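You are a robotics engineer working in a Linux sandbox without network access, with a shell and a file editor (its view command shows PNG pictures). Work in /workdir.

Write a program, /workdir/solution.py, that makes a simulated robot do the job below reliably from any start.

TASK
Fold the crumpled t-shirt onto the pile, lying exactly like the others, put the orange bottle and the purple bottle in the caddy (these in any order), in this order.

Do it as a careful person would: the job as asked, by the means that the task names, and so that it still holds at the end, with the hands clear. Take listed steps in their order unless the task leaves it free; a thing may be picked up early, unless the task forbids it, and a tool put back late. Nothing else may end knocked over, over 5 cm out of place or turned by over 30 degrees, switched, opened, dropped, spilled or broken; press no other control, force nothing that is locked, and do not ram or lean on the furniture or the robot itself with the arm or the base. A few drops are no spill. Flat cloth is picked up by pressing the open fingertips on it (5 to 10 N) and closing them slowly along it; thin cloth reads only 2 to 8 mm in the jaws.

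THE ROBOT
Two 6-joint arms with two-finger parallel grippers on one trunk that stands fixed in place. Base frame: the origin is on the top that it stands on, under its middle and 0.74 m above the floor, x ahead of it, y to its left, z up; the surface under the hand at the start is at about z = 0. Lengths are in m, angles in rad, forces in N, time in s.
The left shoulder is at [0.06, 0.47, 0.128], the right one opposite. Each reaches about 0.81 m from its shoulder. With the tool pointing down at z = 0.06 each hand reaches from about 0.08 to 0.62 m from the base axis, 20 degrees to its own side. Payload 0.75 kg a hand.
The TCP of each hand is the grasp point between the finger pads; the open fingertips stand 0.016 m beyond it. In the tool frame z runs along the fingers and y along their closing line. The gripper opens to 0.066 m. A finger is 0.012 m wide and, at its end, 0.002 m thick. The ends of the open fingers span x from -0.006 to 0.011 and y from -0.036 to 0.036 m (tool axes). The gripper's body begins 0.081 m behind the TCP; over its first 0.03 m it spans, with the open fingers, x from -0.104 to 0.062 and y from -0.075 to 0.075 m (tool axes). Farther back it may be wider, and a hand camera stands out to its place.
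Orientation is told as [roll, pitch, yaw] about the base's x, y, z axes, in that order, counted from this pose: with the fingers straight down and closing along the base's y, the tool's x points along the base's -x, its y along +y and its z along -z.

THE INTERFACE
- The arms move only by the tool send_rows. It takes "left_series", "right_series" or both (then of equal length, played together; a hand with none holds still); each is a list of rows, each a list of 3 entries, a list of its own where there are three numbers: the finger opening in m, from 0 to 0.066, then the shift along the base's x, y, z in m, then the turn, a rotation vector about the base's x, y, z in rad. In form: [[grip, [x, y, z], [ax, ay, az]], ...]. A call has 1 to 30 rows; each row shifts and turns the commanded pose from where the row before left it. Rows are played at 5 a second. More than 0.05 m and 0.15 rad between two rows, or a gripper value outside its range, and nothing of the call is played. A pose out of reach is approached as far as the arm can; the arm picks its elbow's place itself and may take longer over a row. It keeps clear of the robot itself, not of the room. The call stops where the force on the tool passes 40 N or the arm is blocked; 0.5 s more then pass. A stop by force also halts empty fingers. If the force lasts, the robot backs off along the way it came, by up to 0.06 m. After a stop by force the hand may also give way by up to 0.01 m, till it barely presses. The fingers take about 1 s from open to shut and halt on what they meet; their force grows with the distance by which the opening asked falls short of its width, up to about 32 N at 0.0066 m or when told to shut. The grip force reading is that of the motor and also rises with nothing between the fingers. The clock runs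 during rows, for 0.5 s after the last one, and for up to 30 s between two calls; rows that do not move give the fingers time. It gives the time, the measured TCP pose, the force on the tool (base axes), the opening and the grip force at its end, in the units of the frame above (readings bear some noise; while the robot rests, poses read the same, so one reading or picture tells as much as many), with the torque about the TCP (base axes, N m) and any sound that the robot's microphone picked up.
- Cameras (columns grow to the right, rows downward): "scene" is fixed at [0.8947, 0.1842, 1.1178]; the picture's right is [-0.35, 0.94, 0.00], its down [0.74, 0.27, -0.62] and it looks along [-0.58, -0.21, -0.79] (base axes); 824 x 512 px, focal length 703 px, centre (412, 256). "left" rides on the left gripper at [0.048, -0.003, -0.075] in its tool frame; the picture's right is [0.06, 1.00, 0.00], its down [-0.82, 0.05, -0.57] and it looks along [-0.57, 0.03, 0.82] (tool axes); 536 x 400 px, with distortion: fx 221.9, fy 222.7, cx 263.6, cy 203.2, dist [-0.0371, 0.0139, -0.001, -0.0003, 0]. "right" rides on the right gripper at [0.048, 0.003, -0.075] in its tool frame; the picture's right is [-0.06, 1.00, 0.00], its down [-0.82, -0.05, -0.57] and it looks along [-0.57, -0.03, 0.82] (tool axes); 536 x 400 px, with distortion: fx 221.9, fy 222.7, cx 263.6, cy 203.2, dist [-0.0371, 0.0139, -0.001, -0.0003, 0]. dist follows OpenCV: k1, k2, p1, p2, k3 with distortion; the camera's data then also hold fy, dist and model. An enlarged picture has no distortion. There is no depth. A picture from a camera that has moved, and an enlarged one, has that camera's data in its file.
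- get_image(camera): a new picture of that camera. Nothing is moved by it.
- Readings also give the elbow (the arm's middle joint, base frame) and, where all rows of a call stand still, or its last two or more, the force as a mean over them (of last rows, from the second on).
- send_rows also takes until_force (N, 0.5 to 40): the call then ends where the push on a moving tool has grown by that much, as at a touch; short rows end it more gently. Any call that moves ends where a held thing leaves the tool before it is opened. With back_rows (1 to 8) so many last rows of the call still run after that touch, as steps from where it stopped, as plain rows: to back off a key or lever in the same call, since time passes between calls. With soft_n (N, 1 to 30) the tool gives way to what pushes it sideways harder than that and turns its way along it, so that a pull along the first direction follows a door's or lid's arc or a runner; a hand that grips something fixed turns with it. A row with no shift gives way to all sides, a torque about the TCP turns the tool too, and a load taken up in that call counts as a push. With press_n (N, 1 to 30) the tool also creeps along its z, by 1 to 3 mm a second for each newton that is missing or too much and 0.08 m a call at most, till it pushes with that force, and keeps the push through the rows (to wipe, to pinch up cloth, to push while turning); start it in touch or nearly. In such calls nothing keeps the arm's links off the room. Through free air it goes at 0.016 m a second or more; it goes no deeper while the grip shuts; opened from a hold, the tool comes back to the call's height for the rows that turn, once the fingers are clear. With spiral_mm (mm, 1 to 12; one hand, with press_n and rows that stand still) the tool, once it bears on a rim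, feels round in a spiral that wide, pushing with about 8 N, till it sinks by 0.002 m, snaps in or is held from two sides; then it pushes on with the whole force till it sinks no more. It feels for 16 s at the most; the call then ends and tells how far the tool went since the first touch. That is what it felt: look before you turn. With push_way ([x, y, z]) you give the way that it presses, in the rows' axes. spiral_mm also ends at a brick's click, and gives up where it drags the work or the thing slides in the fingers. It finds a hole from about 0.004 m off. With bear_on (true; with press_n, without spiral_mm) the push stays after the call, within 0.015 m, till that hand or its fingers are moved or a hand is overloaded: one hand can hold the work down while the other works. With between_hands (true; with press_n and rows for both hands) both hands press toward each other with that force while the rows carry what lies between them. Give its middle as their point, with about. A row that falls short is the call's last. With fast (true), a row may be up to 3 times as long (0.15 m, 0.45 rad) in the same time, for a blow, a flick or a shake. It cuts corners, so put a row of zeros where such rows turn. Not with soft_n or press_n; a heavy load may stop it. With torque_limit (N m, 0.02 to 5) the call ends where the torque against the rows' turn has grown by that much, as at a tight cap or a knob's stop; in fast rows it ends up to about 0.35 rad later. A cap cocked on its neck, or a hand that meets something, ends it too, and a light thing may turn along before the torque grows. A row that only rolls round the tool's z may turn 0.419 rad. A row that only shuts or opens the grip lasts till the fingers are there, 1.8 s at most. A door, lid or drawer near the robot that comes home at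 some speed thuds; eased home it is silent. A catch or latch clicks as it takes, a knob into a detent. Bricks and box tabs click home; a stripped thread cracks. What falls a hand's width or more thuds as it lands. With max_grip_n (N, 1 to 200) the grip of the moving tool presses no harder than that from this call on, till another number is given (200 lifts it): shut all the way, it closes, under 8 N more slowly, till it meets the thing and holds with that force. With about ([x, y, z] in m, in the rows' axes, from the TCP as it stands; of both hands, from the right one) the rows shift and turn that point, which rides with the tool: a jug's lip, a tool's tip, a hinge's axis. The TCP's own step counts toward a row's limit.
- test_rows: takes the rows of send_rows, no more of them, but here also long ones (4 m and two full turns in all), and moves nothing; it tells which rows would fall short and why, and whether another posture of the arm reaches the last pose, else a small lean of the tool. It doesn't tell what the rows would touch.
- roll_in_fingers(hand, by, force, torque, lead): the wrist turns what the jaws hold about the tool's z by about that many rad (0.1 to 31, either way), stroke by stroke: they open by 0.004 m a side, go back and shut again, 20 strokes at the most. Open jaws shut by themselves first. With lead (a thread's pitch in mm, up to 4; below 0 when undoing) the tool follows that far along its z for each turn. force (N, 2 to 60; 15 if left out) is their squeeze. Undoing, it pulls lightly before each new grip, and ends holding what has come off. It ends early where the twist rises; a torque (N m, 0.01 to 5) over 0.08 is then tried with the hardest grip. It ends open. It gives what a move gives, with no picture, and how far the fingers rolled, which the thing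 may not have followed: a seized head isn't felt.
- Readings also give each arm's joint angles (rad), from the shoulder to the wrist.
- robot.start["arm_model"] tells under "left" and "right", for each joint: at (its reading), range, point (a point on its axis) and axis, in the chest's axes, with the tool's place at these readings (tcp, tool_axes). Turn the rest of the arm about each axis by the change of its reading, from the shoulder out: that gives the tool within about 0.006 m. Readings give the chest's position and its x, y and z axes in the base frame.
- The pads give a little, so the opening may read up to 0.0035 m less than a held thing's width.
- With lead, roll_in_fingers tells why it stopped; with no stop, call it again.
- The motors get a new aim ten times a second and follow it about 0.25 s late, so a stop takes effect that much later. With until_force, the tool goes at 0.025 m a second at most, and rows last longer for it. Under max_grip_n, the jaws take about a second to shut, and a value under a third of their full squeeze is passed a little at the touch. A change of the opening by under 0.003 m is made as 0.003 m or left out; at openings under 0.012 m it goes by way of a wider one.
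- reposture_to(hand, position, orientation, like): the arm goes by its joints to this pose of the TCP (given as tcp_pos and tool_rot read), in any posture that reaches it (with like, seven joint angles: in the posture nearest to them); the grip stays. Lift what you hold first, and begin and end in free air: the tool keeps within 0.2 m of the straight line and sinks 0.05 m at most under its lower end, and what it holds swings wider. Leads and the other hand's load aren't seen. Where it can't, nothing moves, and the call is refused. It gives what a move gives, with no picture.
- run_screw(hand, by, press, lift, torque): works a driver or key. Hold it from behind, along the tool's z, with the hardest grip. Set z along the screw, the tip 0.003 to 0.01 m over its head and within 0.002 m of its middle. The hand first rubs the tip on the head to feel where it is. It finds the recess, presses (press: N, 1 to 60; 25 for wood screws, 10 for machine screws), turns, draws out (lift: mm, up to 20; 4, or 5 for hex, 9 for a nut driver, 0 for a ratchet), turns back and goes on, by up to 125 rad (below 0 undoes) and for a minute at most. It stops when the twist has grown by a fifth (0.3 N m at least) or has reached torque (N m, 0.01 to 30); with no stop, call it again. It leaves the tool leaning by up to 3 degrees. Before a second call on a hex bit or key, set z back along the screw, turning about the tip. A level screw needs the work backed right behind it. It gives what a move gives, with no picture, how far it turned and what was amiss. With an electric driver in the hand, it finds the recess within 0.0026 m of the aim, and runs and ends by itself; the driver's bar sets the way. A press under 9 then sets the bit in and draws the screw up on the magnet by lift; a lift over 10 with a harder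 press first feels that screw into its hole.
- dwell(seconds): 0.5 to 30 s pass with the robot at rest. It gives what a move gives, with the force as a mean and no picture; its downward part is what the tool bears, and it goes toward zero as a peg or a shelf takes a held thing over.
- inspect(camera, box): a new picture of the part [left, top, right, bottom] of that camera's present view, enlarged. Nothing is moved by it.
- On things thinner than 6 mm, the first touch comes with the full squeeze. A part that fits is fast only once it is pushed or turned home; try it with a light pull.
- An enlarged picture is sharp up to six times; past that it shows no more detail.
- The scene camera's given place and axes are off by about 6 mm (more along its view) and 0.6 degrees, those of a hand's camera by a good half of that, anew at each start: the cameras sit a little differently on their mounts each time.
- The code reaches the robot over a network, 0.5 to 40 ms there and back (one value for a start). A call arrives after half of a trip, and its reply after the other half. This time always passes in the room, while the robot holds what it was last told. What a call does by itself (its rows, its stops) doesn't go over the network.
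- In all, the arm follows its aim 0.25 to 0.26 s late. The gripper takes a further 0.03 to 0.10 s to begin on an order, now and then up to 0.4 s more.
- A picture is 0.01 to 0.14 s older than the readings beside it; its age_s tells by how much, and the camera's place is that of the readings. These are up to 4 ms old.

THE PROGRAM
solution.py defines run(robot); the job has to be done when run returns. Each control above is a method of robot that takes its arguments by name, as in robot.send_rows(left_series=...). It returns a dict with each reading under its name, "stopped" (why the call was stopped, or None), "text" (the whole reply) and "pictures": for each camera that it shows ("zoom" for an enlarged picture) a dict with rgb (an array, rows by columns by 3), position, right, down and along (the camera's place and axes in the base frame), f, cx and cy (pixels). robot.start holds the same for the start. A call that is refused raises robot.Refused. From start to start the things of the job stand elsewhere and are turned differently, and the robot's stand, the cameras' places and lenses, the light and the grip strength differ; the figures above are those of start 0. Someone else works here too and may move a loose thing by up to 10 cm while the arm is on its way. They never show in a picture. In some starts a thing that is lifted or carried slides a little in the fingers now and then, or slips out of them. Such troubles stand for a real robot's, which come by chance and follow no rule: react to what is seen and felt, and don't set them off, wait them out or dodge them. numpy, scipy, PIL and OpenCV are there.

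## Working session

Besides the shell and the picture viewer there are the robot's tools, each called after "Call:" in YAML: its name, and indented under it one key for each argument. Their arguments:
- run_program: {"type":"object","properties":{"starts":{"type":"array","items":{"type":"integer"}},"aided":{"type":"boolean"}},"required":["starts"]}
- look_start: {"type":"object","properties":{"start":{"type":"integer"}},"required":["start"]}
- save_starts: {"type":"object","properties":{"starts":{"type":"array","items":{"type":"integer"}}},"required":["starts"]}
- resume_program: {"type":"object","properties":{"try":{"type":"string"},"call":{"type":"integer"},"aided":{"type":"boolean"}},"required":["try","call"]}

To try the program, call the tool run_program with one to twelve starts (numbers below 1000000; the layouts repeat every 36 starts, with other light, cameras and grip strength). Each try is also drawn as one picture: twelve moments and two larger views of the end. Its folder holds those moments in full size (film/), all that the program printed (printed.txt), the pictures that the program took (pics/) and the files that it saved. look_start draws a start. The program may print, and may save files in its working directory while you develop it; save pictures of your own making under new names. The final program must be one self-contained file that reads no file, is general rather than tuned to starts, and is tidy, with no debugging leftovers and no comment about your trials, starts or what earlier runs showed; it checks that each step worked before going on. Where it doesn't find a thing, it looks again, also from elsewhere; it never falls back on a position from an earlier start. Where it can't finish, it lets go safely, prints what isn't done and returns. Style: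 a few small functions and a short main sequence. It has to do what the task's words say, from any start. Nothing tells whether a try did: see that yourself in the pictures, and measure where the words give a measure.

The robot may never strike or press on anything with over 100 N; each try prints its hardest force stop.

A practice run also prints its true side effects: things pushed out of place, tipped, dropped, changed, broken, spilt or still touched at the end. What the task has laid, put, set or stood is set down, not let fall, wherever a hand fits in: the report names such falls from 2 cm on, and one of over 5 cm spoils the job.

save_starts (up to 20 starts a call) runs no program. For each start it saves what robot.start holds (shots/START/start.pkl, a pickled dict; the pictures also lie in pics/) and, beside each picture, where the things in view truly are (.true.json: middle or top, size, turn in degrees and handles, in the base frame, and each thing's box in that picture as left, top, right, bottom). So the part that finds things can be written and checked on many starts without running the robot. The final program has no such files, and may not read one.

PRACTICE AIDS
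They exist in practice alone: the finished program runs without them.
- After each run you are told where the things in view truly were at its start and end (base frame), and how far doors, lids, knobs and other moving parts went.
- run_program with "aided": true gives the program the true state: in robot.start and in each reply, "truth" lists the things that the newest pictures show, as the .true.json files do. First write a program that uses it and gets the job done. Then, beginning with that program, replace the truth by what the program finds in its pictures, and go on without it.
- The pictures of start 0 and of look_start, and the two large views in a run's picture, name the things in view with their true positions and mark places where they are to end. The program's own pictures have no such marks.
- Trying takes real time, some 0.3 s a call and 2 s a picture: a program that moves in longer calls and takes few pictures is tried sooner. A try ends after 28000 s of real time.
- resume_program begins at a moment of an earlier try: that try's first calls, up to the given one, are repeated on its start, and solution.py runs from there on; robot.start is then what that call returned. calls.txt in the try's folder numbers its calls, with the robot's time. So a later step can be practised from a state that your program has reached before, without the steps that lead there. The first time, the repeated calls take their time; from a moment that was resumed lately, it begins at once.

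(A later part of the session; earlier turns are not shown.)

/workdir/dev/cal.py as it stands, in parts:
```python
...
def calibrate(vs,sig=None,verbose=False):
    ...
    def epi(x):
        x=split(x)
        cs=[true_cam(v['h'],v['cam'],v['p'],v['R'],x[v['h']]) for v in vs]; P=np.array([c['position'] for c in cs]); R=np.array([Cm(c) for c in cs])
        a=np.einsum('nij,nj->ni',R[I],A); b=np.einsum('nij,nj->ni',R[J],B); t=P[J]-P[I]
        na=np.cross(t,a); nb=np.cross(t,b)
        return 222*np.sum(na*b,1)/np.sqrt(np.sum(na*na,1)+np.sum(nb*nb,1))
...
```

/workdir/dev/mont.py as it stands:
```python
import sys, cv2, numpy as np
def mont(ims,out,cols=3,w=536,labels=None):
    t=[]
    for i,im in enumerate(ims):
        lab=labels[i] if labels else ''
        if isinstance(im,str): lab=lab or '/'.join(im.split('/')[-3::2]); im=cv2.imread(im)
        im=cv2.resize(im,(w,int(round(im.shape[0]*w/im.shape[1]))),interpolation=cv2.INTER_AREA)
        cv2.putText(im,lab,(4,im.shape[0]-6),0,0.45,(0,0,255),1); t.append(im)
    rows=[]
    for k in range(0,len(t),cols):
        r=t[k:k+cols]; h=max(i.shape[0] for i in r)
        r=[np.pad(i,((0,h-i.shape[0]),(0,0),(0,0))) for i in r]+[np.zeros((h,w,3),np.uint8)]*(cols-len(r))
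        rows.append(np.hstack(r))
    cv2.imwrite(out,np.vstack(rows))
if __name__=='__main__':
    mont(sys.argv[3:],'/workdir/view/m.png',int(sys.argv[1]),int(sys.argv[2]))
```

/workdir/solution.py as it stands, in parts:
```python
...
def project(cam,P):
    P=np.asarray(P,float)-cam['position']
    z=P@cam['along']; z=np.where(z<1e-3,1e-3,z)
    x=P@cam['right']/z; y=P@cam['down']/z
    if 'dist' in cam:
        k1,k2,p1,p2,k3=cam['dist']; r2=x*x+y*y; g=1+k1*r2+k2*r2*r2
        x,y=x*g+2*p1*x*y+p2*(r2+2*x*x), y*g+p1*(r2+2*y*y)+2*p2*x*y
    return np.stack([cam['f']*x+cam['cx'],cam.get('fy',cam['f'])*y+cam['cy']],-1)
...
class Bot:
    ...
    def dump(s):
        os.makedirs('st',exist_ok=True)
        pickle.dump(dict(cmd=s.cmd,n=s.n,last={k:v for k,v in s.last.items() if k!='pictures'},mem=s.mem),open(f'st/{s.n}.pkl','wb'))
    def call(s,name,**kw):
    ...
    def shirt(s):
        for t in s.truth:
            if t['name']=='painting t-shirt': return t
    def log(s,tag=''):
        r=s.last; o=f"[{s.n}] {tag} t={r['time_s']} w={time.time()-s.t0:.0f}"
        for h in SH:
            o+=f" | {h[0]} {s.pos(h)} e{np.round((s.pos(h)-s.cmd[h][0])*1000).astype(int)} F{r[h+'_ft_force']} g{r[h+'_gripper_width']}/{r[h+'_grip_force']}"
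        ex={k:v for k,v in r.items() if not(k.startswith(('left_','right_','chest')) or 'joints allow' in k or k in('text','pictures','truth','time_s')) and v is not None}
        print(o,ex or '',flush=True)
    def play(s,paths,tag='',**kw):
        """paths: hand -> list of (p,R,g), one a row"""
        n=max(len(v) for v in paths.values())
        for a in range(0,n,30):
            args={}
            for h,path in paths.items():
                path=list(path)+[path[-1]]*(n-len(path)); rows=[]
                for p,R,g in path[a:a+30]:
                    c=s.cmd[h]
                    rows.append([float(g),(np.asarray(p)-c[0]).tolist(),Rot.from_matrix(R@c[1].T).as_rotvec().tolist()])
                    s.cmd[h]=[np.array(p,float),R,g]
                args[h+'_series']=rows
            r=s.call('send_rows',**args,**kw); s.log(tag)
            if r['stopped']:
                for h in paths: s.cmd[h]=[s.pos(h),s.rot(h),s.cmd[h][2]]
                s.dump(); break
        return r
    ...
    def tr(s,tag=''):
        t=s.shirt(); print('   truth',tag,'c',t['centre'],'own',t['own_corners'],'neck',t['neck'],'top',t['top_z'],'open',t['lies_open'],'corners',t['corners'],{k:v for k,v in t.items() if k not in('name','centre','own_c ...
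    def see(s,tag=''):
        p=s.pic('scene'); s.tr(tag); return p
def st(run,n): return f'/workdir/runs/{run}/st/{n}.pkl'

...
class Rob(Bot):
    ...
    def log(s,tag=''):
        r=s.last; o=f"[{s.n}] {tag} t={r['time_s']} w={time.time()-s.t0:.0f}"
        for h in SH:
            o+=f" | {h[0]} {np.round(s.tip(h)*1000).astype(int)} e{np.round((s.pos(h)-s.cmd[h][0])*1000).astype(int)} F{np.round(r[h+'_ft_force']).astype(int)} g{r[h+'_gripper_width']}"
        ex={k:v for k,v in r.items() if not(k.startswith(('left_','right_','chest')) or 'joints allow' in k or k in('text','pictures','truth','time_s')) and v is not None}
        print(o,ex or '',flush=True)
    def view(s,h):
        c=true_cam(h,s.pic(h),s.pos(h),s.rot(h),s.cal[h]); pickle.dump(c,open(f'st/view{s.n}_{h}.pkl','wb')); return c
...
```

View /workdir/view/m.png

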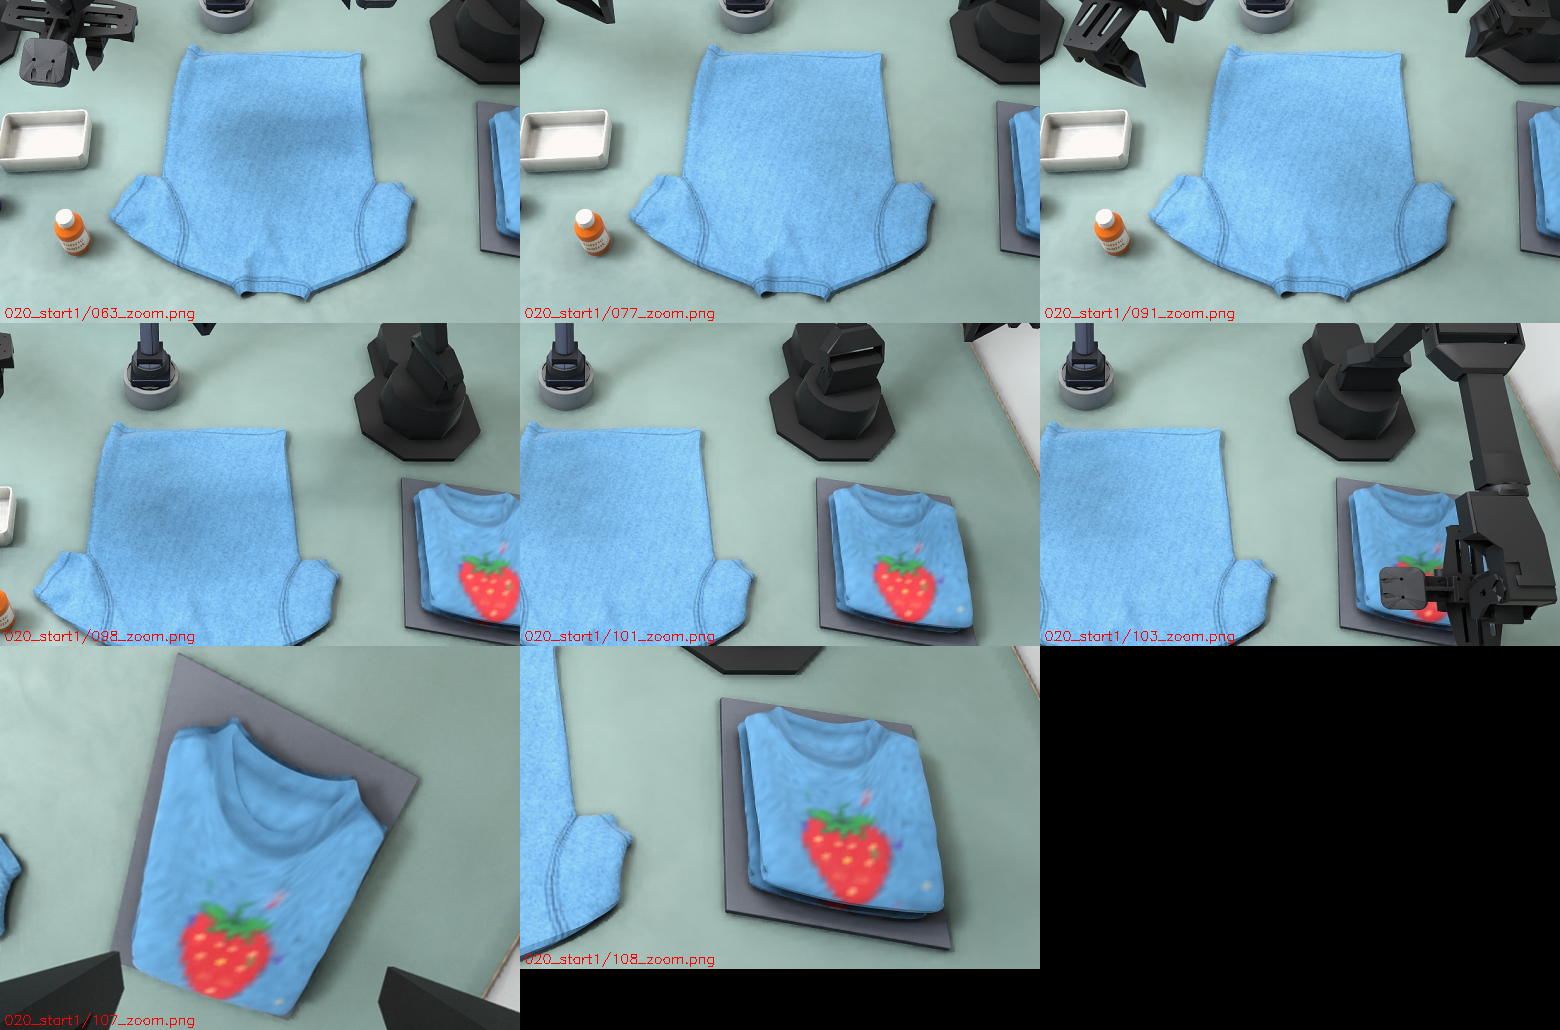

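```bash
mkdir -p /workdir/src; cd /workdir; cat > src/a_arms.py <<'E'
"""Fold the crumpled t-shirt onto the pile, then stand the two bottles in the caddy.

All places are in the base frame, in metres; angles given to tool() are in degrees.
"""
import cv2
import numpy as np
from scipy.ndimage import binary_fill_holes
from scipy.optimize import least_squares
from scipy.spatial.transform import Rotation

SIDE = {"left": 1, "right": -1}
SHOULDER = {hand: np.array([0.06, 0.47 * side, 0.128]) for hand, side in SIDE.items()}
UPPER_ARM, FOREARM, WRIST, TIP = 0.3058, 0.3, 0.2, 0.016
OPEN = 0.066
DOWN = np.diag([-1.0, 1.0, -1.0])
UP = np.array([0.0, 0.0, 1.0])


class Failed(Exception):
    """A step did not work and could not be put right."""


# ---------------------------------------------------------------- geometry

def vec(*values):
    return np.array(values, float)


def unit(v):
    return np.asarray(v, float) / np.linalg.norm(v)


def at(point, z):
    return vec(point[0], point[1], z)


def bearing(v):
    return np.degrees(np.arctan2(v[1], v[0]))


def direction(degrees):
    return vec(np.cos(np.radians(degrees)), np.sin(np.radians(degrees)))


def turn(rotation_vector):
    return Rotation.from_rotvec(rotation_vector).as_matrix()


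def turn_between(first, second):
    return Rotation.from_matrix(second @ first.T).as_rotvec()


def tilt(lean, toward):
    return turn(np.radians(lean) * at(direction(toward - 90), 0))


def tool(heading=0.0, lean=0.0, toward=None):
    """Fingers down, closing across `heading`, then leaning to point `toward` a bearing."""
    return tilt(lean, heading if toward is None else toward) @ turn(np.radians(heading) * UP) @ DOWN


def forearm(hand, tcp, axes):
    """Wrist centre, forearm direction and the reach that is left over."""
    wrist = tcp - WRIST * axes[:, 2]
    span = wrist - SHOULDER[hand]
    length, radius = np.linalg.norm(span), np.hypot(*span[:2])
    bend = (FOREARM ** 2 + length ** 2 - UPPER_ARM ** 2) / (2 * FOREARM * length)
    slope = np.arctan2(span[2], radius) - np.arccos(np.clip(bend, -1, 1))
    return wrist, at(span[:2] / radius * np.cos(slope), np.sin(slope)), UPPER_ARM + FOREARM - length


def reachable(hand, tip, axes):
    """`axes`, leaning away from the shoulder just as far as the arm needs to get to `tip`."""
    for lean in np.arange(0, 85, 0.5):
        leaning = tilt(lean, bearing(tip - SHOULDER[hand])) @ axes
        _, along, spare = forearm(hand, tip - TIP * leaning[:, 2], leaning)
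        if spare > 0.02 and along @ leaning[:, 2] > np.cos(2.05):
            break
    return leaning


def deflect(hand, tcp, axes, offsets):
    """Where the tool is when the six joints stand `offsets` off their readings."""
    wrist, along, _ = forearm(hand, tcp, axes)
    across = unit(np.cross(UP, wrist - SHOULDER[hand]))
    joints = [(SHOULDER[hand], UP), (SHOULDER[hand], across), (wrist - FOREARM * along, across),
              (wrist, along), (wrist, unit(np.cross(along, axes[:, 2]))), (wrist, axes[:, 2])]
    rotation, shift = np.eye(3), np.zeros(3)
    for (point, axis), offset in zip(joints, offsets):
        step = turn(axis * offset)
        shift = shift + rotation @ (point - step @ point)
        rotation = rotation @ step
    return rotation @ tcp + shift, rotation @ axes


# ---------------------------------------------------------------- the arms

class Arms:
    """Moves the fingertips to absolute poses, allowing for the calibrated joint offsets."""

    def __init__(self, robot):
        self.robot = robot
        self.reply = robot.start
        self.errors = {hand: np.zeros(12) for hand in SIDE}
        self.lens = {}
        self.sent = {hand: self.reading(hand) for hand in SIDE}
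        self.grip = {hand: OPEN for hand in SIDE}
        self.goal = {hand: self.fingertips(hand, *self.sent[hand]) for hand in SIDE}

    def reading(self, hand):
        axes = Rotation.from_euler("xyz", self.reply[hand + "_tool_rot"]).as_matrix() @ DOWN
        return np.array(self.reply[hand + "_tcp_pos"]), axes

    def fingertips(self, hand, tcp, axes):
        tcp, axes = deflect(hand, tcp, axes, self.errors[hand][:6])
        return tcp + TIP * axes[:, 2], axes

    def tip(self, hand):
        return self.fingertips(hand, *self.reading(hand))[0]

    def lag(self, hand):
        """How far the fingertips are from where they were sent."""
        return self.tip(hand) - self.goal[hand][0]

    def width(self, hand):
        return self.reply[hand + "_gripper_width"]

    def leg(self, stop, step):
        """Rows from the commanded poses to `stop`, which maps hands to (tip, axes, grip); None keeps."""
        legs = {}
        for hand in SIDE:
            tip, axes, grip = (*stop.get(hand, ()), None, None, None)[:3]
            start = self.fingertips(hand, *self.sent[hand])
            end = start
            if tip is not None or axes is not None:
                self.goal[hand] = tuple(old if new is None else new for old, new in zip(self.goal[hand], (tip, axes)))
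                end = self.goal[hand][0], reachable(hand, *self.goal[hand])
            legs[hand] = (*start, end[0] - start[0], turn_between(start[1], end[1]),
                          self.grip[hand], self.grip[hand] if grip is None else grip)
        count = max(max(np.linalg.norm(leg[2]) / step, np.linalg.norm(leg[3]) / 0.13) for leg in legs.values())
        count = max(int(np.ceil(count - 1e-6)), 1)
        rows = {hand: [] for hand in SIDE}
        for hand, (tip, axes, shift, rotation, grip, self.grip[hand]) in legs.items():
            for part in np.arange(1, count + 1) / count:
                pose = self.sent[hand]
                if shift.any():
                    now = turn(rotation * part) @ axes
                    pose = self.motor_pose(hand, tip + shift * part - TIP * now[:, 2], now)
                rows[hand].append([float(np.clip(grip + (self.grip[hand] - grip) * part, 0, OPEN)),
                                   (pose[0] - self.sent[hand][0]).tolist(),
                                   turn_between(self.sent[hand][1], pose[1]).tolist()])
                self.sent[hand] = pose
        return rows

    def motor_pose(self, hand, tcp, axes):
        """The pose to command so that the tool truly gets to (tcp, axes)."""
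        pose = tcp, axes
        for _ in range(4):
            true = deflect(hand, *pose, self.errors[hand][:6])
            pose = pose[0] + tcp - true[0], axes @ true[1].T @ pose[1]
        return pose

    def move(self, *stops, step=0.045, **options):
        """Goes through the stops in turn; tells whether all of the way was made."""
        hands = [hand for hand in SIDE if any(hand in stop for stop in stops)]
        legs = [self.leg(stop, step) for stop in stops]
        rows = {hand: [row for leg in legs for row in leg[hand]] for hand in hands}
        for first in range(0, len(rows[hands[0]]), 30):
            self.reply = self.robot.send_rows(**{hand + "_series": rows[hand][first:first + 30] for hand in hands},
                                              **options)
            if self.reply["stopped"] or any("out of reach" in key for key in self.reply):
                for hand in hands:
                    self.sent[hand] = self.reading(hand)
                return False
        return True
E
cat > dev/devlayer.py <<'E'
import os, pickle, time
np.set_printoptions(precision=3, suppress=True, linewidth=170)
class Spy:
    """dev: logs every call and dumps the state for resuming"""
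    def __init__(s,robot,n=0): s.r=robot; s.start=robot.start; s.Refused=robot.Refused; s.n=n; s.t0=time.time(); s.arms=None; s.truth=robot.start.get('truth'); s.tag=''; s.mem={}
    def __getattr__(s,name):
        def call(**kw):
            r=getattr(s.r,name)(**kw); s.n+=1
            if 'truth' in r: s.truth=r['truth']
            a=s.arms
            if a and name in('send_rows','dwell'):
                a.reply=r; import sys; f=sys._getframe(2); o=f"[{s.n}] {f.f_back.f_code.co_name}.{f.f_code.co_name} t={r['time_s']} w={time.time()-s.t0:.0f}"
                for h in SIDE:
                    if h+'_series' in kw or name=='dwell': o+=f" | {h[0]} {np.round(a.tip(h)*1000).astype(int)} e{np.round(a.lag(h)*1000).astype(int)} F{np.round(r[h+'_ft_force']).astype(int)} g{r[h+'_gripper_width']}"
                ex={k:v for k,v in r.items() if not(k.startswith(('left_','right_','chest')) or 'joints allow' in k or k in('text','pictures','truth','time_s')) and v is not None}
                print(o,ex or '',flush=True)
            s.dump(); return r
        return call
    def dump(s):
        if s.arms:
            os.makedirs('st',exist_ok=True); d={k:v for k,v in s.arms.__dict__.items() if k!='robot'}; d['reply']={k:v for k,v in d['reply'].items() if k!='pictures'}
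            pickle.dump((d,s.mem),open(f'st/{s.n}.pkl','wb'))
    def thing(s,name='painting t-shirt'): return next((t for t in s.truth or () if t['name']==name),None)
    def shot(s,box=(230,200,600,500)):
        s.inspect(camera='scene',box=list(box)); t=s.thing()
        if t: print('   truth own',t['own_corners'],'neck',t['neck'],'top',t['top_z'],'corners',t['corners'],flush=True)
def begin(robot,run=None,n=0):
    spy=Spy(robot,n); a=Arms(spy); spy.arms=a
    if run:
        d=pickle.load(open(f'/workdir/runs/{run}/st/{n}.pkl','rb'))
        if isinstance(d,dict):
            a.errors=d['mem']['cal']; a.reply=d['last']; a.sent={h:tuple(d['cmd'][h][:2]) for h in SIDE}; a.grip={h:d['cmd'][h][2] for h in SIDE}; a.goal={h:a.fingertips(h,*a.sent[h]) for h in SIDE}
        else: a.__dict__.update(d[0]); spy.mem=d[1]
    return spy,a
def save(path,rgb): cv2.imwrite(path,np.ascontiguousarray(rgb[...,::-1]) if rgb.ndim==3 else rgb)
def grid(im,x0,y0,res,step=0.1):
    im=im.copy(); H,W=im.shape[:2]
    for x in np.arange(np.ceil(x0/step-1e-6)*step,x0+H*res,step):
        r=int(round((x-x0)/res)); im[min(r,H-1),::4]=(255,255,0); cv2.putText(im,f'{x:.2f}',(0,r-2),0,0.4,(255,255,0),1)
    for y in np.arange(np.ceil(y0/step-1e-6)*step,y0+W*res,step):
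        c=int(round((y-y0)/res)); im[::4,min(c,W-1)]=(255,255,0); cv2.putText(im,f'{y:.2f}',(c+2,10),0,0.4,(255,255,0),1)
    return im
def dbg(name,rgb,masks=(),pts=(),box=(0.02,0.62,-0.26,0.38),k=2):
    x0,y0=GRID[0,0]; i0,i1=[int(round((x-x0)/CELL)) for x in box[:2]]; j0,j1=[int(round((y-y0)/CELL)) for y in box[2:]]
    im=cv2.resize(np.ascontiguousarray(rgb[i0:i1,j0:j1]).astype(np.uint8),None,fx=k,fy=k,interpolation=cv2.INTER_CUBIC)
    px=lambda p:(int(round((p[1]-box[2])/CELL*k+(k-1)/2)),int(round((p[0]-box[0])/CELL*k+(k-1)/2)))
    im=grid(im,box[0],box[2],CELL/k,0.05 if k>1 else 0.1)
    for m in masks:
        if m.any():
            for p in outline(m)[::2]: cv2.circle(im,px(p),0,(255,0,255))
    for p in pts: cv2.circle(im,px(p),3,(255,0,0),-1)
    if name: save(name,im)
    return im
E
cat > src/b_vision.py <<'E'


# ---------------------------------------------------------------- cameras

CELL = 0.002
GRID = np.stack(np.meshgrid(np.arange(-0.06, 0.66, CELL), np.arange(-0.66, 0.74, CELL), indexing="ij"), -1)
ERROR_SPREAD = np.repeat([0.02, 0.05, 0.006, 0.003], 3)


def camera_axes(camera):
    return np.stack([camera["right"], camera["down"], camera["along"]], 1)


def lens_matrix(camera):
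    return np.array([[camera["f"], 0, camera["cx"]], [0, camera["fy"], camera["cy"]], [0, 0, 1]])


def snap(arms, hand):
    """A picture from a hand's camera, with the pose that the motors report."""
    camera = arms.robot.get_image(camera=hand)["pictures"][hand]
    return dict(camera, hand=hand, pose=arms.reading(hand))


def true_pose(camera, errors):
    """Place and axes of a hand's camera, given the joint offsets and the errors of its mount."""
    tcp, axes = camera["pose"]
    true_tcp, true_axes = deflect(camera["hand"], tcp, axes, errors[:6])
    return (true_tcp + true_axes @ (axes.T @ (camera["position"] - tcp) + errors[9:]),
            true_axes @ turn(errors[6:9]) @ axes.T @ camera_axes(camera))


def sight_lines(camera, pixels):
    """Unit rays through pixels, in the camera's axes."""
    pixels = np.asarray(pixels, float).reshape(-1, 1, 2)
    flat = cv2.undistortPoints(pixels, lens_matrix(camera), np.asarray(camera["dist"], float))[:, 0]
    rays = np.c_[flat, np.ones(len(flat))]
    return rays / np.linalg.norm(rays, axis=1, keepdims=True)


def morph(mask, operation, size):
    kernel = cv2.getStructuringElement(cv2.MORPH_ELLIPSE, (size, size))
    return cv2.morphologyEx(mask.astype(np.uint8), operation, kernel) > 0


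def clear_of_fingers(cameras):
    """The pixels of a hand's camera that its open fingers leave free: the fingers are dark in every view."""
    brightest = np.sort([camera["rgb"].max(2) for camera in cameras], 0)[-2]
    return ~morph(brightest < 0.5 * np.median(brightest[:100]), cv2.MORPH_DILATE, 11)


def matched_rays(cameras, free):
    """Features seen in two of the pictures: rows of (first picture, second picture, ray, ray)."""
    sift, features = cv2.SIFT_create(contrastThreshold=0.015, enable_precise_upscale=True), []
    for camera in cameras:
        grey = cv2.cvtColor(camera["rgb"], cv2.COLOR_RGB2GRAY)
        points, descriptors = sift.detectAndCompute(grey, free[camera["hand"]].astype(np.uint8))
        features.append((sight_lines(camera, [point.pt for point in points]), descriptors))
    return np.array([(i, j, *features[i][0][best.queryIdx], *features[j][0][best.trainIdx])
                     for i in range(len(cameras)) for j in range(i)
                     for best, second in cv2.BFMatcher().knnMatch(features[i][1], features[j][1], 2)
                     if best.distance < 0.75 * second.distance])


def calibrate(cameras, free):
    """The joint offsets and camera mounts under which the sight lines of matched features meet."""
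    matches = matched_rays(cameras, free)
    first, second = matches[:, :2].astype(int).T
    spread = np.tile(ERROR_SPREAD, 2)

    def misses(errors):
        errors = dict(zip(SIDE, errors.reshape(2, -1)))
        places, axes = map(np.array, zip(*[true_pose(camera, errors[camera["hand"]]) for camera in cameras]))
        a = np.einsum("nij,nj->ni", axes[first], matches[:, 2:5])
        b = np.einsum("nij,nj->ni", axes[second], matches[:, 5:])
        across_a, across_b = (np.cross(places[second] - places[first], ray) for ray in (a, b))
        return cameras[0]["f"] * (across_a * b).sum(1) / np.sqrt((across_a ** 2 + across_b ** 2).sum(1))

    errors = np.zeros(24)
    for pixels in (12, 8, 5, 3, 2, 1.5, 1, 1, 1, 1):
        weights = 1 / (1 + (misses(errors) / pixels) ** 2) / pixels
        errors = least_squares(lambda x: np.r_[weights * misses(x), 1.5 * x / spread], errors,
                               x_scale=spread, max_nfev=3).x
    return dict(zip(SIDE, errors.reshape(2, -1)))


def chroma(rgb):
    """Red and blue against green, as logarithms: light and shade hardly change them."""
    logs = np.log(rgb.astype(np.float32) + 8)
    return logs[..., ::2] - logs[..., 1:2]


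def from_above(arms, camera, z):
    """The picture redrawn on GRID for things at height z, and how steeply each cell is seen (0: not at all)."""
    place, axes = true_pose(camera, arms.errors[camera["hand"]])
    size = GRID.shape[1::-1]
    to_cell = np.array([[0, CELL, GRID[0, 0, 0] - place[0]], [CELL, 0, GRID[0, 0, 1] - place[1]], [0, 0, z - place[2]]])
    maps = cv2.initUndistortRectifyMap(lens_matrix(camera), np.asarray(camera["dist"], float),
                                       np.linalg.inv(axes.T @ to_cell), np.eye(3), size, cv2.CV_32FC1)
    rays = np.dstack([GRID - place[:2], np.full(GRID.shape[:2], z - place[2])])
    rays /= np.linalg.norm(rays, axis=2, keepdims=True)
    free = cv2.remap(arms.lens[camera["hand"]]["free"].astype(np.uint8), *maps, cv2.INTER_NEAREST)
    rgb = cv2.remap(camera["rgb"], *maps, cv2.INTER_LINEAR, borderMode=cv2.BORDER_REPLICATE)
    return rgb, free * (rays @ axes[:, 2] > 0.45) * -rays[..., 2]


def table_tint(arms, cameras):
    """The commonest colour of the work area, which is the table's, as this camera shows it."""
    area = (GRID[..., 0] < 0.45) & (abs(GRID[..., 1]) < 0.5)
    views = [from_above(arms, camera, 0) for camera in cameras]
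    colours = np.vstack([chroma(rgb[(steep > 0.6) & area & (rgb.max(2) > 80)]) for rgb, steep in views])
    tint = np.median(colours, 0)
    for radius in (0.15, 0.08):
        tint = np.median(colours[np.linalg.norm(colours - tint, axis=1) < radius], 0)
    return tint


class Map:
    """The table from above: each cell's colour against the table's, from the picture that sees it best."""

    def __init__(self, arms, cameras, z=0.005):
        views = [from_above(arms, camera, z) for camera in cameras]
        steep = np.array([steep for _, steep in views])
        self.seen = steep.max(0) > 0
        best = steep.argmax(0)
        self.rgb = np.take_along_axis(np.array([rgb for rgb, _ in views]), best[None, ..., None], 0)[0]
        self.rgb[~self.seen] = 0
        tints = np.array([arms.lens[camera["hand"]]["tint"] for camera in cameras])
        self.red, self.blue = np.moveaxis(chroma(self.rgb) - tints[best], 2, 0)
        self.bright = self.rgb.max(2)

    def table(self):
        return (np.hypot(self.red, self.blue) < 0.08) & (self.bright > 60)

    def cloth(self):
        return (self.blue - self.red > 0.3) & (self.red < 0) & self.seen

    def print_on_cloth(self):
        return (self.red > 0.6) & (self.blue > -0.35) & (self.blue < self.red - 0.4)


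def blobs(mask, least=0.0):
    """The connected parts of a mask with more than `least` square metres, largest first."""
    count, labels, stats, _ = cv2.connectedComponentsWithStats(mask.astype(np.uint8))
    areas = stats[:, cv2.CC_STAT_AREA] * CELL ** 2
    return [labels == k for k in sorted(range(1, count), key=lambda k: -areas[k]) if areas[k] > least]


def outline(mask):
    contours, _ = cv2.findContours(mask.astype(np.uint8), cv2.RETR_EXTERNAL, cv2.CHAIN_APPROX_NONE)
    cells = max(contours, key=len)[:, 0]
    return GRID[cells[:, 1], cells[:, 0]]


def garments(view):
    """Masks of the blue shirts in a map, their prints included."""
    cloth = morph(view.cloth(), cv2.MORPH_OPEN, 3)
    cloth |= view.print_on_cloth() & morph(cloth, cv2.MORPH_DILATE, 31)
    return [binary_fill_holes(blob) for blob in blobs(morph(cloth, cv2.MORPH_CLOSE, 5), 0.008)]
E
cat > dev/e16.py <<'E'
def pinch(arms,T,w=0.035,via=0.12):
    arms.move({h:(at(p,via),R,w) for h,(p,R) in T.items()},{h:(p+0.04*UP,) for h,(p,R) in T.items()},{h:(p+0.014*UP,) for h,(p,R) in T.items()})
    arms.move({h:(p-at(arms.lag(h),0),) for h,(p,R) in T.items()},step=0.008)
    keep={h:() for h in T}
    arms.move(keep,keep,keep,{h:(None,None,0.) for h in T},press_n=7)
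def fold(arms,F,sweep=0.035,w=0.02,rise=0.9,n=6):
    """F: hand->(end, axes at end)"""
    P0={h:arms.tip(h) for h in F}; R0={h:arms.goal[h][1] for h in F}; stops=[]
    for a in np.linspace(0,np.pi,n+1)[1:]:
        stops.append({h:(P0[h]+(p+0.012*UP-P0[h])*(1-np.cos(a))/2+UP*rise*np.sin(a)*np.linalg.norm((p-P0[h])[:2])/2,turn(turn_between(R0[h],R)*a/np.pi)@R0[h]) for h,(p,R) in F.items()})
    arms.move(*stops,step=0.025)
    end={h:F[h][0]-arms.lag(h) for h in F}; d={h:unit(at(F[h][0]-P0[h],0)) for h in F}
    arms.move({h:(end[h],) for h in F},{h:(None,None,w) for h in F})
    arms.move({h:(end[h]+d[h]*sweep,) for h in F},step=0.012)
    arms.move({h:(end[h]+d[h]*sweep+0.08*UP,) for h in F})
def look(spy,arms,yc=0.07,x=0.32,half=0.19,z=0.005):
    arms.move({h:(vec(x,yc+s*half,0.29),tool(-90*s,13),OPEN) for h,s in SIDE.items()},{'left':()})
    cams=[snap(arms,h) for h in SIDE]
    if not arms.lens:
        for c in cams:
            arms.lens[c['hand']]=dict(free=~morph(morph(c['rgb'].max(2)<65,cv2.MORPH_OPEN,5)&(np.arange(400)>135)[:,None],cv2.MORPH_DILATE,11),tint={'left':vec(-0.135,-0.034),'right':vec(-0.164,-0.04)}[c['hand']])
    v=Map(arms,cams,z); m=min(garments(v),key=lambda m:abs(GRID[m][:,1].mean()-yc)); dbg(f'top{spy.n:03d}.png',v.rgb,[m]); return m
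def transfer(spy,arms,m,w=0.06,bite=0.012,Lh=0.215):
    o=outline(m); yc=(np.percentile(o[:,1],5)+np.percentile(o[:,1],95))/2; mid=o[abs(o[:,1]-yc)<0.03]; x0=np.percentile(mid[:,0],20)
    print('[ package',x0,o[:,0].max(),yc,np.percentile(o[:,1],[5,95]))
    arms.move({'right':(vec(0.25,-0.2,0.2),tool(30))})
    pinch(arms,{'left':(vec(x0+bite,yc,0.008),tool(-90))},w=w)
    c=vec(0.35,0.497,0.05); a=-10; u=at(direction(a),0); end=c+u*0.105
    arms.move({'left':(vec(x0+0.03,yc,0.08),)},{'left':(vec(x0+0.1,yc,0.2),)},{'left':(vec(x0+0.12,yc+0.02,0.31),)},step=0.03); spy.shot((300,150,670,450))
    arms.move({'left':(end-u*(Lh+0.01)+UP*(Lh+0.04),tool(-90+a))},*[{'left':()}]*3,step=0.03); spy.shot((500,150,820,450))
    arms.move(*[{'left':(end-u*Lh*s+UP*(Lh*z+0.004),tool(-90+a,l,a+180))} for s,z,l in((0.97,0.93,0),(0.7,0.68,5),(0.4,0.42,12),(0.15,0.2,20),(0,0.04,25))],step=0.025); spy.shot((500,150,820,450))
    p=arms.goal['left'][0]
    arms.move({'left':(None,None,0.04)},{'left':(p+u*0.03+0.02*UP,)},{'left':(p+u*0.04+0.08*UP,)},step=0.02)
    arms.move({'left':(vec(0.32,0.49,0.3),tool(0),OPEN)}); spy.inspect(camera='left',box=[150,0,390,200]); spy.shot((600,260,800,470))
def halve(spy,arms,m):
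    o=outline(m); T={}; F={}; tip=o[:,0].max()
    for h,s in SIDE.items():
        d=unit([-1,s]); c=o[(o@d).argmax()]; p=at(c-0.012*d,0.007); T[h]=(p,tool(45*s,8,-90*s)); F[h]=(vec(tip-0.07-0.025,p[1],0.03),T[h][1])
    print('[ corners',T['left'][0],T['right'][0],tip)
    pinch(arms,T,w=0.04); fold(arms,F,n=8,sweep=0.04)
def run(robot):
    spy,arms=begin(robot,'016_start1',36); yc=0.078
    fold(arms,{h:(vec(0.122,yc+s*0.068,0.012),tool(0,24,-90*s)) for h,s in SIDE.items()},sweep=0.022,rise=0.8,n=4)
    arms.move({h:(vec(0.3,yc+s*0.25,0.15),tool(0)) for h,s in SIDE.items()}); spy.shot()
    pinch(arms,{'left':(vec(0.41,0.262,0.004),tool(0)),'right':(vec(0.392,-0.147,0.003),tool(0))},w=0.032)
    fold(arms,{'left':(vec(0.405,0.082,0.015),tool(0))})
    arms.move({'left':(vec(0.3,0.3,0.15),)})
    fold(arms,{'right':(vec(0.388,0.084,0.02),tool(0))})
    m=look(spy,arms,half=0.17); spy.shot()
    halve(spy,arms,m)
    m=look(spy,arms,x=0.36,half=0.15,z=0.012); spy.shot()
    transfer(spy,arms,m)
E
cat > mk2.sh <<'E'
#!/bin/bash
cd /workdir; cat src/*.py dev/devlayer.py "$@" > solution.py; python3 -m py_compile solution.py && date
E
chmod +x mk2.sh; ./mk2.sh dev/e16.py
cat > dev/t2.py <<'E'
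exec(open('/workdir/solution.py').read())
class Fake:
    Refused=Exception
    def __init__(s): s.start=pickle.load(open('/workdir/runs/016_start1/st/36.pkl','rb'))['last']; s.pose=None
    def send_rows(s,**kw):
        for k,v in kw.items():
            if k.endswith('series'):
                for g,d,r in v: assert np.linalg.norm(d)<0.05 and np.linalg.norm(r)<0.15,(d,r)
        r=dict(s.start,stopped=None)
        for h in SIDE: r[h+'_tcp_pos']=A.sent[h][0]; r[h+'_tool_rot']=Rotation.from_matrix(A.sent[h][1]@DOWN).as_euler('xyz')
        return r
    def inspect(s,**k): return {}
    def get_image(s,camera): return {'pictures':{camera:pickle.load(open(f"/workdir/runs/017_start1/st/view{dict(left=60,right=61)[camera]}_{camera}.pkl",'rb'))}}
_b=begin
def begin(*a):
    global A
    s,A=_b(*a); return s,A
os.chdir('/tmp'); run(Fake())
E
python3 dev/t2.py 2>&1 | tail -40 | cut -c1-160
```

```text
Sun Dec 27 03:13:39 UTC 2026
[37] run.fold t=49.3 w=0 | l [122 146  24] e[0 0 0] F[ 0 -2  2] g0.0029 | r [122  10  24] e[0 0 0] F[1 3 2] g0.0029 
[38] run.fold t=49.3 w=0 | l [122 146  12] e[0 0 0] F[ 0 -2  2] g0.0029 | r [122  10  12] e[0 0 0] F[1 3 2] g0.0029 
[39] run.fold t=49.3 w=0 | l [125 124  12] e[0 0 0] F[ 0 -2  2] g0.0029 | r [126  32  12] e[0 0 0] F[1 3 2] g0.0029 
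[40] run.fold t=49.3 w=0 | l [125 124  92] e[0 0 0] F[ 0 -2  2] g0.0029 | r [126  32  92] e[0 0 0] F[1 3 2] g0.0029 
[41] <module>.run t=49.3 w=0 | l [300 328 150] e[0 0 0] F[ 0 -2  2] g0.0029 | r [ 300 -172  150] e[0 0 0] F[1 3 2] g0.0029 
   truth own [[0.092, -0.055, 0.007], [0.101, 0.223, 0.008], [0.407, 0.238, 0.001], [0.401, -0.142, 0.01]] neck [0.512, 0.072, 0.002] top 0.028 corners [[0.483,
Traceback (most recent call last):
  File "/workdir/dev/t2.py", line 18, in <module>
    os.chdir('/tmp'); run(Fake())
                      ~~~^^^^^^^^
  File "<string>", line 431, in run
  File "<string>", line 388, in pinch
  File "<string>", line 166, in move
  File "<string>", line 151, in leg
  File "<string>", line 50, in turn_between
  File "scipy/spatial/transform/_rotation.pyx", line 1143, in scipy.spatial.transform._rotation.Rotation.from_matrix
ValueError: Non-positive determinant (left-handed or null coordinate frame) in rotation matrix 0: [[ 1.157e+10 -8.081e+09  9.761e+09]
 [-8.969e+09  6.263e+09 -7.565e+09]
 [ 1.047e+10 -7.311e+09  8.831e+09]].
```

```bash
cd /workdir; python3 - <<'E'
s=open('src/a_arms.py').read()
s=s.replace("pose = pose[0] + tcp - true[0], axes @ true[1].T @ pose[1]","pose = pose[0] + tcp - true[0], turn(turn_between(true[1], axes)) @ pose[1]")
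open('src/a_arms.py','w').write(s)
E
./mk2.sh dev/e16.py; python3 dev/t2.py 2>&1 | tail -12 | cut -c1-160; python3 dev/mont.py 2 500 /tmp/top0*.png
```

```text
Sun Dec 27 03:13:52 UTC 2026
[71] transfer.pinch t=49.3 w=1 | l [140  72  22] e[0 0 0] F[ 0 -2  2] g0.0029 
[72] transfer.pinch t=49.3 w=1 | l [140  72   8] e[0 0 0] F[ 0 -2  2] g0.0029 
[73] transfer.pinch t=49.3 w=1 | l [140  72   8] e[0 0 0] F[ 0 -2  2] g0.0029 
[74] run.transfer t=49.3 w=1 | l [248  92 310] e[0 0 0] F[ 0 -2  2] g0.0029 
   truth own [[0.092, -0.055, 0.007], [0.101, 0.223, 0.008], [0.407, 0.238, 0.001], [0.401, -0.142, 0.01]] neck [0.512, 0.072, 0.002] top 0.028 corners [[0.483,
[76] run.transfer t=49.3 w=1 | l [232 518 305] e[0 0 0] F[ 0 -2  2] g0.0029 
   truth own [[0.092, -0.055, 0.007], [0.101, 0.223, 0.008], [0.407, 0.238, 0.001], [0.401, -0.142, 0.01]] neck [0.512, 0.072, 0.002] top 0.028 corners [[0.483,
[78] run.transfer t=49.3 w=1 | l [453 479  63] e[0 0 0] F[ 0 -2  2] g0.0029 
   truth own [[0.092, -0.055, 0.007], [0.101, 0.223, 0.008], [0.407, 0.238, 0.001], [0.401, -0.142, 0.01]] neck [0.512, 0.072, 0.002] top 0.028 corners [[0.483,
[80] run.transfer t=49.3 w=1 | l [493 472 143] e[0 0 0] F[ 0 -2  2] g0.0029 
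[81] run.transfer t=49.3 w=1 | l [320 490 300] e[0 0 0] F[ 0 -2  2] g0.0029 
   truth own [[0.092, -0.055, 0.007], [0.101, 0.223, 0.008], [0.407, 0.238, 0.001], [0.401, -0.142, 0.01]] neck [0.512, 0.072, 0.002] top 0.028 corners [[0.483,
```

Call:
resume_program:
  try: "016_start1"
  call: 36
  aided: true

```text
start 1: the program ran to its end; ended at 135 s after 47 calls; force stops 0; side effects: none; picture: runs/021_start1/film.png
truly, at the start (base frame, m): painting t-shirt middle [0.272, 0.044, 0.032], its own corners (two of the hem, then the upper outer ends) [[0.349, 0.064, 0.001], [0.279, 0.042, 0.001], [0.205, 0.133, 0.001], [0.341, -0.021, 0.001]], the middle of its top edge [0.185, 0.051, 0.005], 20% lying open; orange bottle middle [0.444, -0.199, 0.044], turned 108.0 degrees; paint caddy top [0.286, -0.271, 0.004], turned -86.0 degrees; purple bottle middle [0.389, -0.338, 0.044], turned -79.0 degrees; folded t-shirt middle [0.35, 0.497, 0.039], turned 80.0 degrees; folded t-shirt middle [0.342, 0.503, 0.018], turned 79.0 degrees; shirt board middle [0.345, 0.495, 0.004], turned 79.0 degrees; caddy middle [0.286, -0.271, 0.02], turned -86.0 degrees
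truly, at the end (base frame, m): painting t-shirt middle [0.35, 0.494, 0.069], its own corners (two of the hem, then the upper outer ends) [[0.262, 0.412, 0.047], [0.278, 0.586, 0.051], [0.341, 0.515, 0.077], [0.351, 0.517, 0.072]], the middle of its top edge [0.255, 0.507, 0.053], 28% lying open; orange bottle middle [0.444, -0.199, 0.044], turned 108.0 degrees; paint caddy top [0.286, -0.271, 0.004], turned -86.0 degrees; purple bottle middle [0.389, -0.338, 0.044], turned -79.0 degrees; caddy middle [0.286, -0.271, 0.02], turned -86.0 degrees; folded t-shirt middle [0.35, 0.497, 0.039], turned 80.0 degrees; folded t-shirt middle [0.342, 0.503, 0.018], turned 79.0 degrees; shirt board middle [0.345, 0.495, 0.004], turned 79.0 degrees
[435 -33  25] e[ -6  -2 -15] F[-5 -7  0] g0.0202 
[64] halve.fold t=100.8 w=313 | l [474 159  25] e[ -6   0 -11] F[-5  4 -1] g0.0198 | r [476 -34  24] e[ -5  -3 -16] F[-2 -2  1] g0.0202 
[65] halve.fold t=101.9 w=323 | l [475 159  92] e[ -5   0 -24] F[ 0  0 -2] g0.0198 | r [477 -33  86] e[ -4  -2 -33] F[ 2  1 -2] g0.0202 
[66] run.look t=106.4 w=333 | l [360 218 273] e[  0  -2 -17] F[ 1 -1 -2] g0.0637 | r [362 -78 262] e[  2   2 -28] F[ 0  0 -3] g0.0659 
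   truth own [[0.483, -0.028, 0.027], [0.477, 0.148, 0.015], [0.39, 0.095, 0.012], [0.383, 0.111, 0.018]] neck [0.506, 0.072, 0.002] top 0.044 corners [[0.481, 0.177, 0.034], [0.293, 0.173, 0.008], [0.3, -0.016, 0.004], [0.488, -0.037, 0.024]]
[ package 0.2976000000000003 0.5240000000000005 0.07740000000000062 [-0.037  0.192]
[70] run.transfer t=109.0 w=338 | r [ 249 -200  187] e[ -1   0 -13] F[2 4 2] g0.0659 
[71] transfer.pinch t=111.4 w=343 | l [307  77  17] e[-3  0 -5] F[-1 -1  2] g0.0608 
[72] transfer.pinch t=112.3 w=353 | l [309  75   9] e[-3 -2  1] F[-2  3 12] g0.0605 
[73] transfer.pinch t=118.5 w=406 | l [313  77   6] e[ 1  0 -2] F[1 0 8] g0.0065 
[74] run.transfer t=121.4 w=427 | l [418  95 285] e[  0  -3 -25] F[ 1 -2 -2] g0.004 
   truth own [[0.443, 0.004, 0.108], [0.456, 0.13, 0.07], [0.44, 0.088, 0.182], [0.449, 0.098, 0.196]] neck [0.454, 0.048, 0.075] top 0.301 corners [[0.473, 0.135, 0.097], [0.359, 0.15, 0.242], [0.358, 0.042, 0.253], [0.486, 0.026, 0.155]]
[76] run.transfer t=125.8 w=454 | l [232 517 301] e[ 0 -1 -4] F[2 0 0] g0.004 
   truth own [[0.242, 0.443, 0.113], [0.246, 0.57, 0.088], [0.245, 0.518, 0.194], [0.255, 0.524, 0.21]] neck [0.247, 0.488, 0.086] top 0.318 corners [[0.284, 0.454, 0.162], [0.263, 0.571, 0.124], [0.175, 0.579, 0.274], [0.164, 0.47, 0.267]]
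[78] run.transfer t=129.6 w=487 | l [447 480  58] e[-7  1 -4] F[-6  0  3] g0.0043 
   truth own [[0.262, 0.412, 0.047], [0.278, 0.586, 0.051], [0.342, 0.515, 0.076], [0.353, 0.517, 0.07]] neck [0.254, 0.507, 0.053] top 0.101 corners [[0.442, 0.573, 0.062], [0.27, 0.593, 0.056], [0.255, 0.402, 0.05], [0.413, 0.401, 0.066]]
[80] run.transfer t=132.0 w=503 | l [490 472 135] e[-3  1 -8] F[-7  1 -1] g0.0403 
[81] run.transfer t=135.4 w=507 | l [322 490 294] e[ 2  0 -6] F[2 1 3] g0.0659 
   truth own [[0.262, 0.412, 0.047], [0.278, 0.586, 0.051], [0.341, 0.515, 0.077], [0.351, 0.517, 0.072]] neck [0.255, 0.507, 0.053] top 0.102 corners [[0.437, 0.429, 0.067], [0.443, 0.574, 0.072], [0.24, 0.561, 0.058], [0.255, 0.402, 0.046]]
```

```bash
cd /workdir; R=$(ls -d runs/* | tail -1); cat $R/printed.txt | grep '^\[' | cut -c1-200; python3 dev/mont.py 3 520 $(ls $R/pics/*zoom.png | tail -8)
```

```text
[37] run.fold t=51.3 w=11 | l [121 147  22] e[-1  1 -2] F[0 0 1] g0.0029 | r [120   8  20] e[-2 -2 -4] F[0 1 2] g0.0029 
[38] run.fold t=52.4 w=17 | l [122 145  12] e[-1  0 -2] F[-1  0  4] g0.0194 | r [121   9  10] e[-3 -3 -6] F[-1  0  2] g0.0198 
[39] run.fold t=53.4 w=23 | l [127 126  11] e[ 0  2 -3] F[-1  3  7] g0.0194 | r [125  28   9] e[-3 -6 -8] F[-2 -6  3] g0.0198 
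[40] run.fold t=54.3 w=29 | l [127 128  80] e[  0   4 -14] F[ 0  0 -2] g0.0198 | r [126  26  72] e[ -3  -8 -25] F[ 0  0 -3] g0.0198 
[41] <module>.run t=56.4 w=34 | l [295 329 144] e[-5  1 -6] F[-2  2 -2] g0.0198 | r [ 297 -174  133] e[ -3  -2 -17] F[ 0  0 -2] g0.0198 
[43] run.pinch t=58.2 w=37 | l [408 262  16] e[-2  0 -2] F[0 0 2] g0.032 | r [ 389 -147   12] e[-3  0 -5] F[2 1 2] g0.032 
[44] run.pinch t=59.1 w=44 | l [411 260   5] e[-1 -2  1] F[-2  0  8] g0.032 | r [ 393 -145    3] e[-2  1  0] F[0 1 7] g0.0317 
[45] run.pinch t=65.2 w=95 | l [411 260   5] e[-1 -3  1] F[ 0 -1  9] g0.0036 | r [ 392 -144    3] e[-3  3  0] F[1 2 8] g0.0036 
[46] run.fold t=68.2 w=119 | l [403  86  21] e[-2  4 -6] F[-2  3  0] g0.0032 
[47] run.fold t=69.3 w=128 | l [404  82  14] e[-3  3 -7] F[-4  4  0] g0.0202 
[48] run.fold t=70.5 w=136 | l [404  48  12] e[-3  5 -9] F[-6  6 -1] g0.0202 
[49] run.fold t=71.4 w=144 | l [404  47  75] e[ -3   4 -25] F[ 1 -1 -2] g0.0202 
[50] <module>.run t=73.4 w=158 | l [300 298 145] e[ 0 -2 -5] F[ 3 -1  1] g0.0202 
[51] run.fold t=77.5 w=185 | r [385  78  20] e[ -3  -6 -12] F[-5 -9  1] g0.0036 
[52] run.fold t=78.7 w=193 | r [388  84  19] e[ -3  -6 -13] F[-5 -7  0] g0.0194 
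[53] run.fold t=79.9 w=202 | r [389 118  19] e[ -2  -7 -13] F[-3 -6  1] g0.0194 
[54] run.fold t=80.9 w=208 | r [389 120  78] e[ -1  -5 -34] F[ 0  2 -3] g0.0194 
[55] run.look t=84.2 w=214 | l [317 241 284] e[-3  1 -6] F[-3  2 -3] g0.0659 | r [319 -97 271] e[ -1   3 -19] F[ 0  0 -3] g0.0659 
[ corners [0.11  0.158 0.007] [ 0.106 -0.032  0.007] 0.5320000000000005
[59] halve.pinch t=89.5 w=225 | l [110 158  22] e[0 0 1] F[1 0 2] g0.04 | r [106 -35  18] e[ 0 -3 -3] F[0 1 1] g0.0392 
[60] halve.pinch t=90.4 w=232 | l [110 158   7] e[-1  0  0] F[0 0 2] g0.04 | r [107 -32   3] e[ 0 -3 -4] F[0 0 2] g0.0392 
[61] halve.pinch t=93.0 w=249 | l [111 155   5] e[ 0 -2 -2] F[ 1 -2  9] g0.004 | r [107 -29   3] e[ 1 -1 -4] F[ 0 -1  8] g0.0032 
[62] halve.fold t=98.3 w=289 | l [434 157  36] e[-3 -1 -6] F[ 1 -1  2] g0.0036 | r [433 -32  32] e[ -4  -1 -10] F[2 1 3] g0.0032 
[63] halve.fold t=99.5 w=300 | l [437 157  30] e[-3 -1 -6] F[ 1 -1  2] g0.0198 | r [435 -33  25] e[ -6  -2 -15] F[-5 -7  0] g0.0202 
[64] halve.fold t=100.8 w=313 | l [474 159  25] e[ -6   0 -11] F[-5  4 -1] g0.0198 | r [476 -34  24] e[ -5  -3 -16] F[-2 -2  1] g0.0202 
[65] halve.fold t=101.9 w=323 | l [475 159  92] e[ -5   0 -24] F[ 0  0 -2] g0.0198 | r [477 -33  86] e[ -4  -2 -33] F[ 2  1 -2] g0.0202 
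[66] run.look t=106.4 w=333 | l [360 218 273] e[  0  -2 -17] F[ 1 -1 -2] g0.0637 | r [362 -78 262] e[  2   2 -28] F[ 0  0 -3] g0.0659 
[ package 0.2976000000000003 0.5240000000000005 0.07740000000000062 [-0.037  0.192]
[70] run.transfer t=109.0 w=338 | r [ 249 -200  187] e[ -1   0 -13] F[2 4 2] g0.0659 
[71] transfer.pinch t=111.4 w=343 | l [307  77  17] e[-3  0 -5] F[-1 -1  2] g0.0608 
[72] transfer.pinch t=112.3 w=353 | l [309  75   9] e[-3 -2  1] F[-2  3 12] g0.0605 
[73] transfer.pinch t=118.5 w=406 | l [313  77   6] e[ 1  0 -2] F[1 0 8] g0.0065 
[74] run.transfer t=121.4 w=427 | l [418  95 285] e[  0  -3 -25] F[ 1 -2 -2] g0.004 
[76] run.transfer t=125.8 w=454 | l [232 517 301] e[ 0 -1 -4] F[2 0 0] g0.004 
[78] run.transfer t=129.6 w=487 | l [447 480  58] e[-7  1 -4] F[-6  0  3] g0.0043 
[80] run.transfer t=132.0 w=503 | l [490 472 135] e[-3  1 -8] F[-7  1 -1] g0.0403 
[81] run.transfer t=135.4 w=507 | l [322 490 294] e[ 2  0 -6] F[2 1 3] g0.0659 
```

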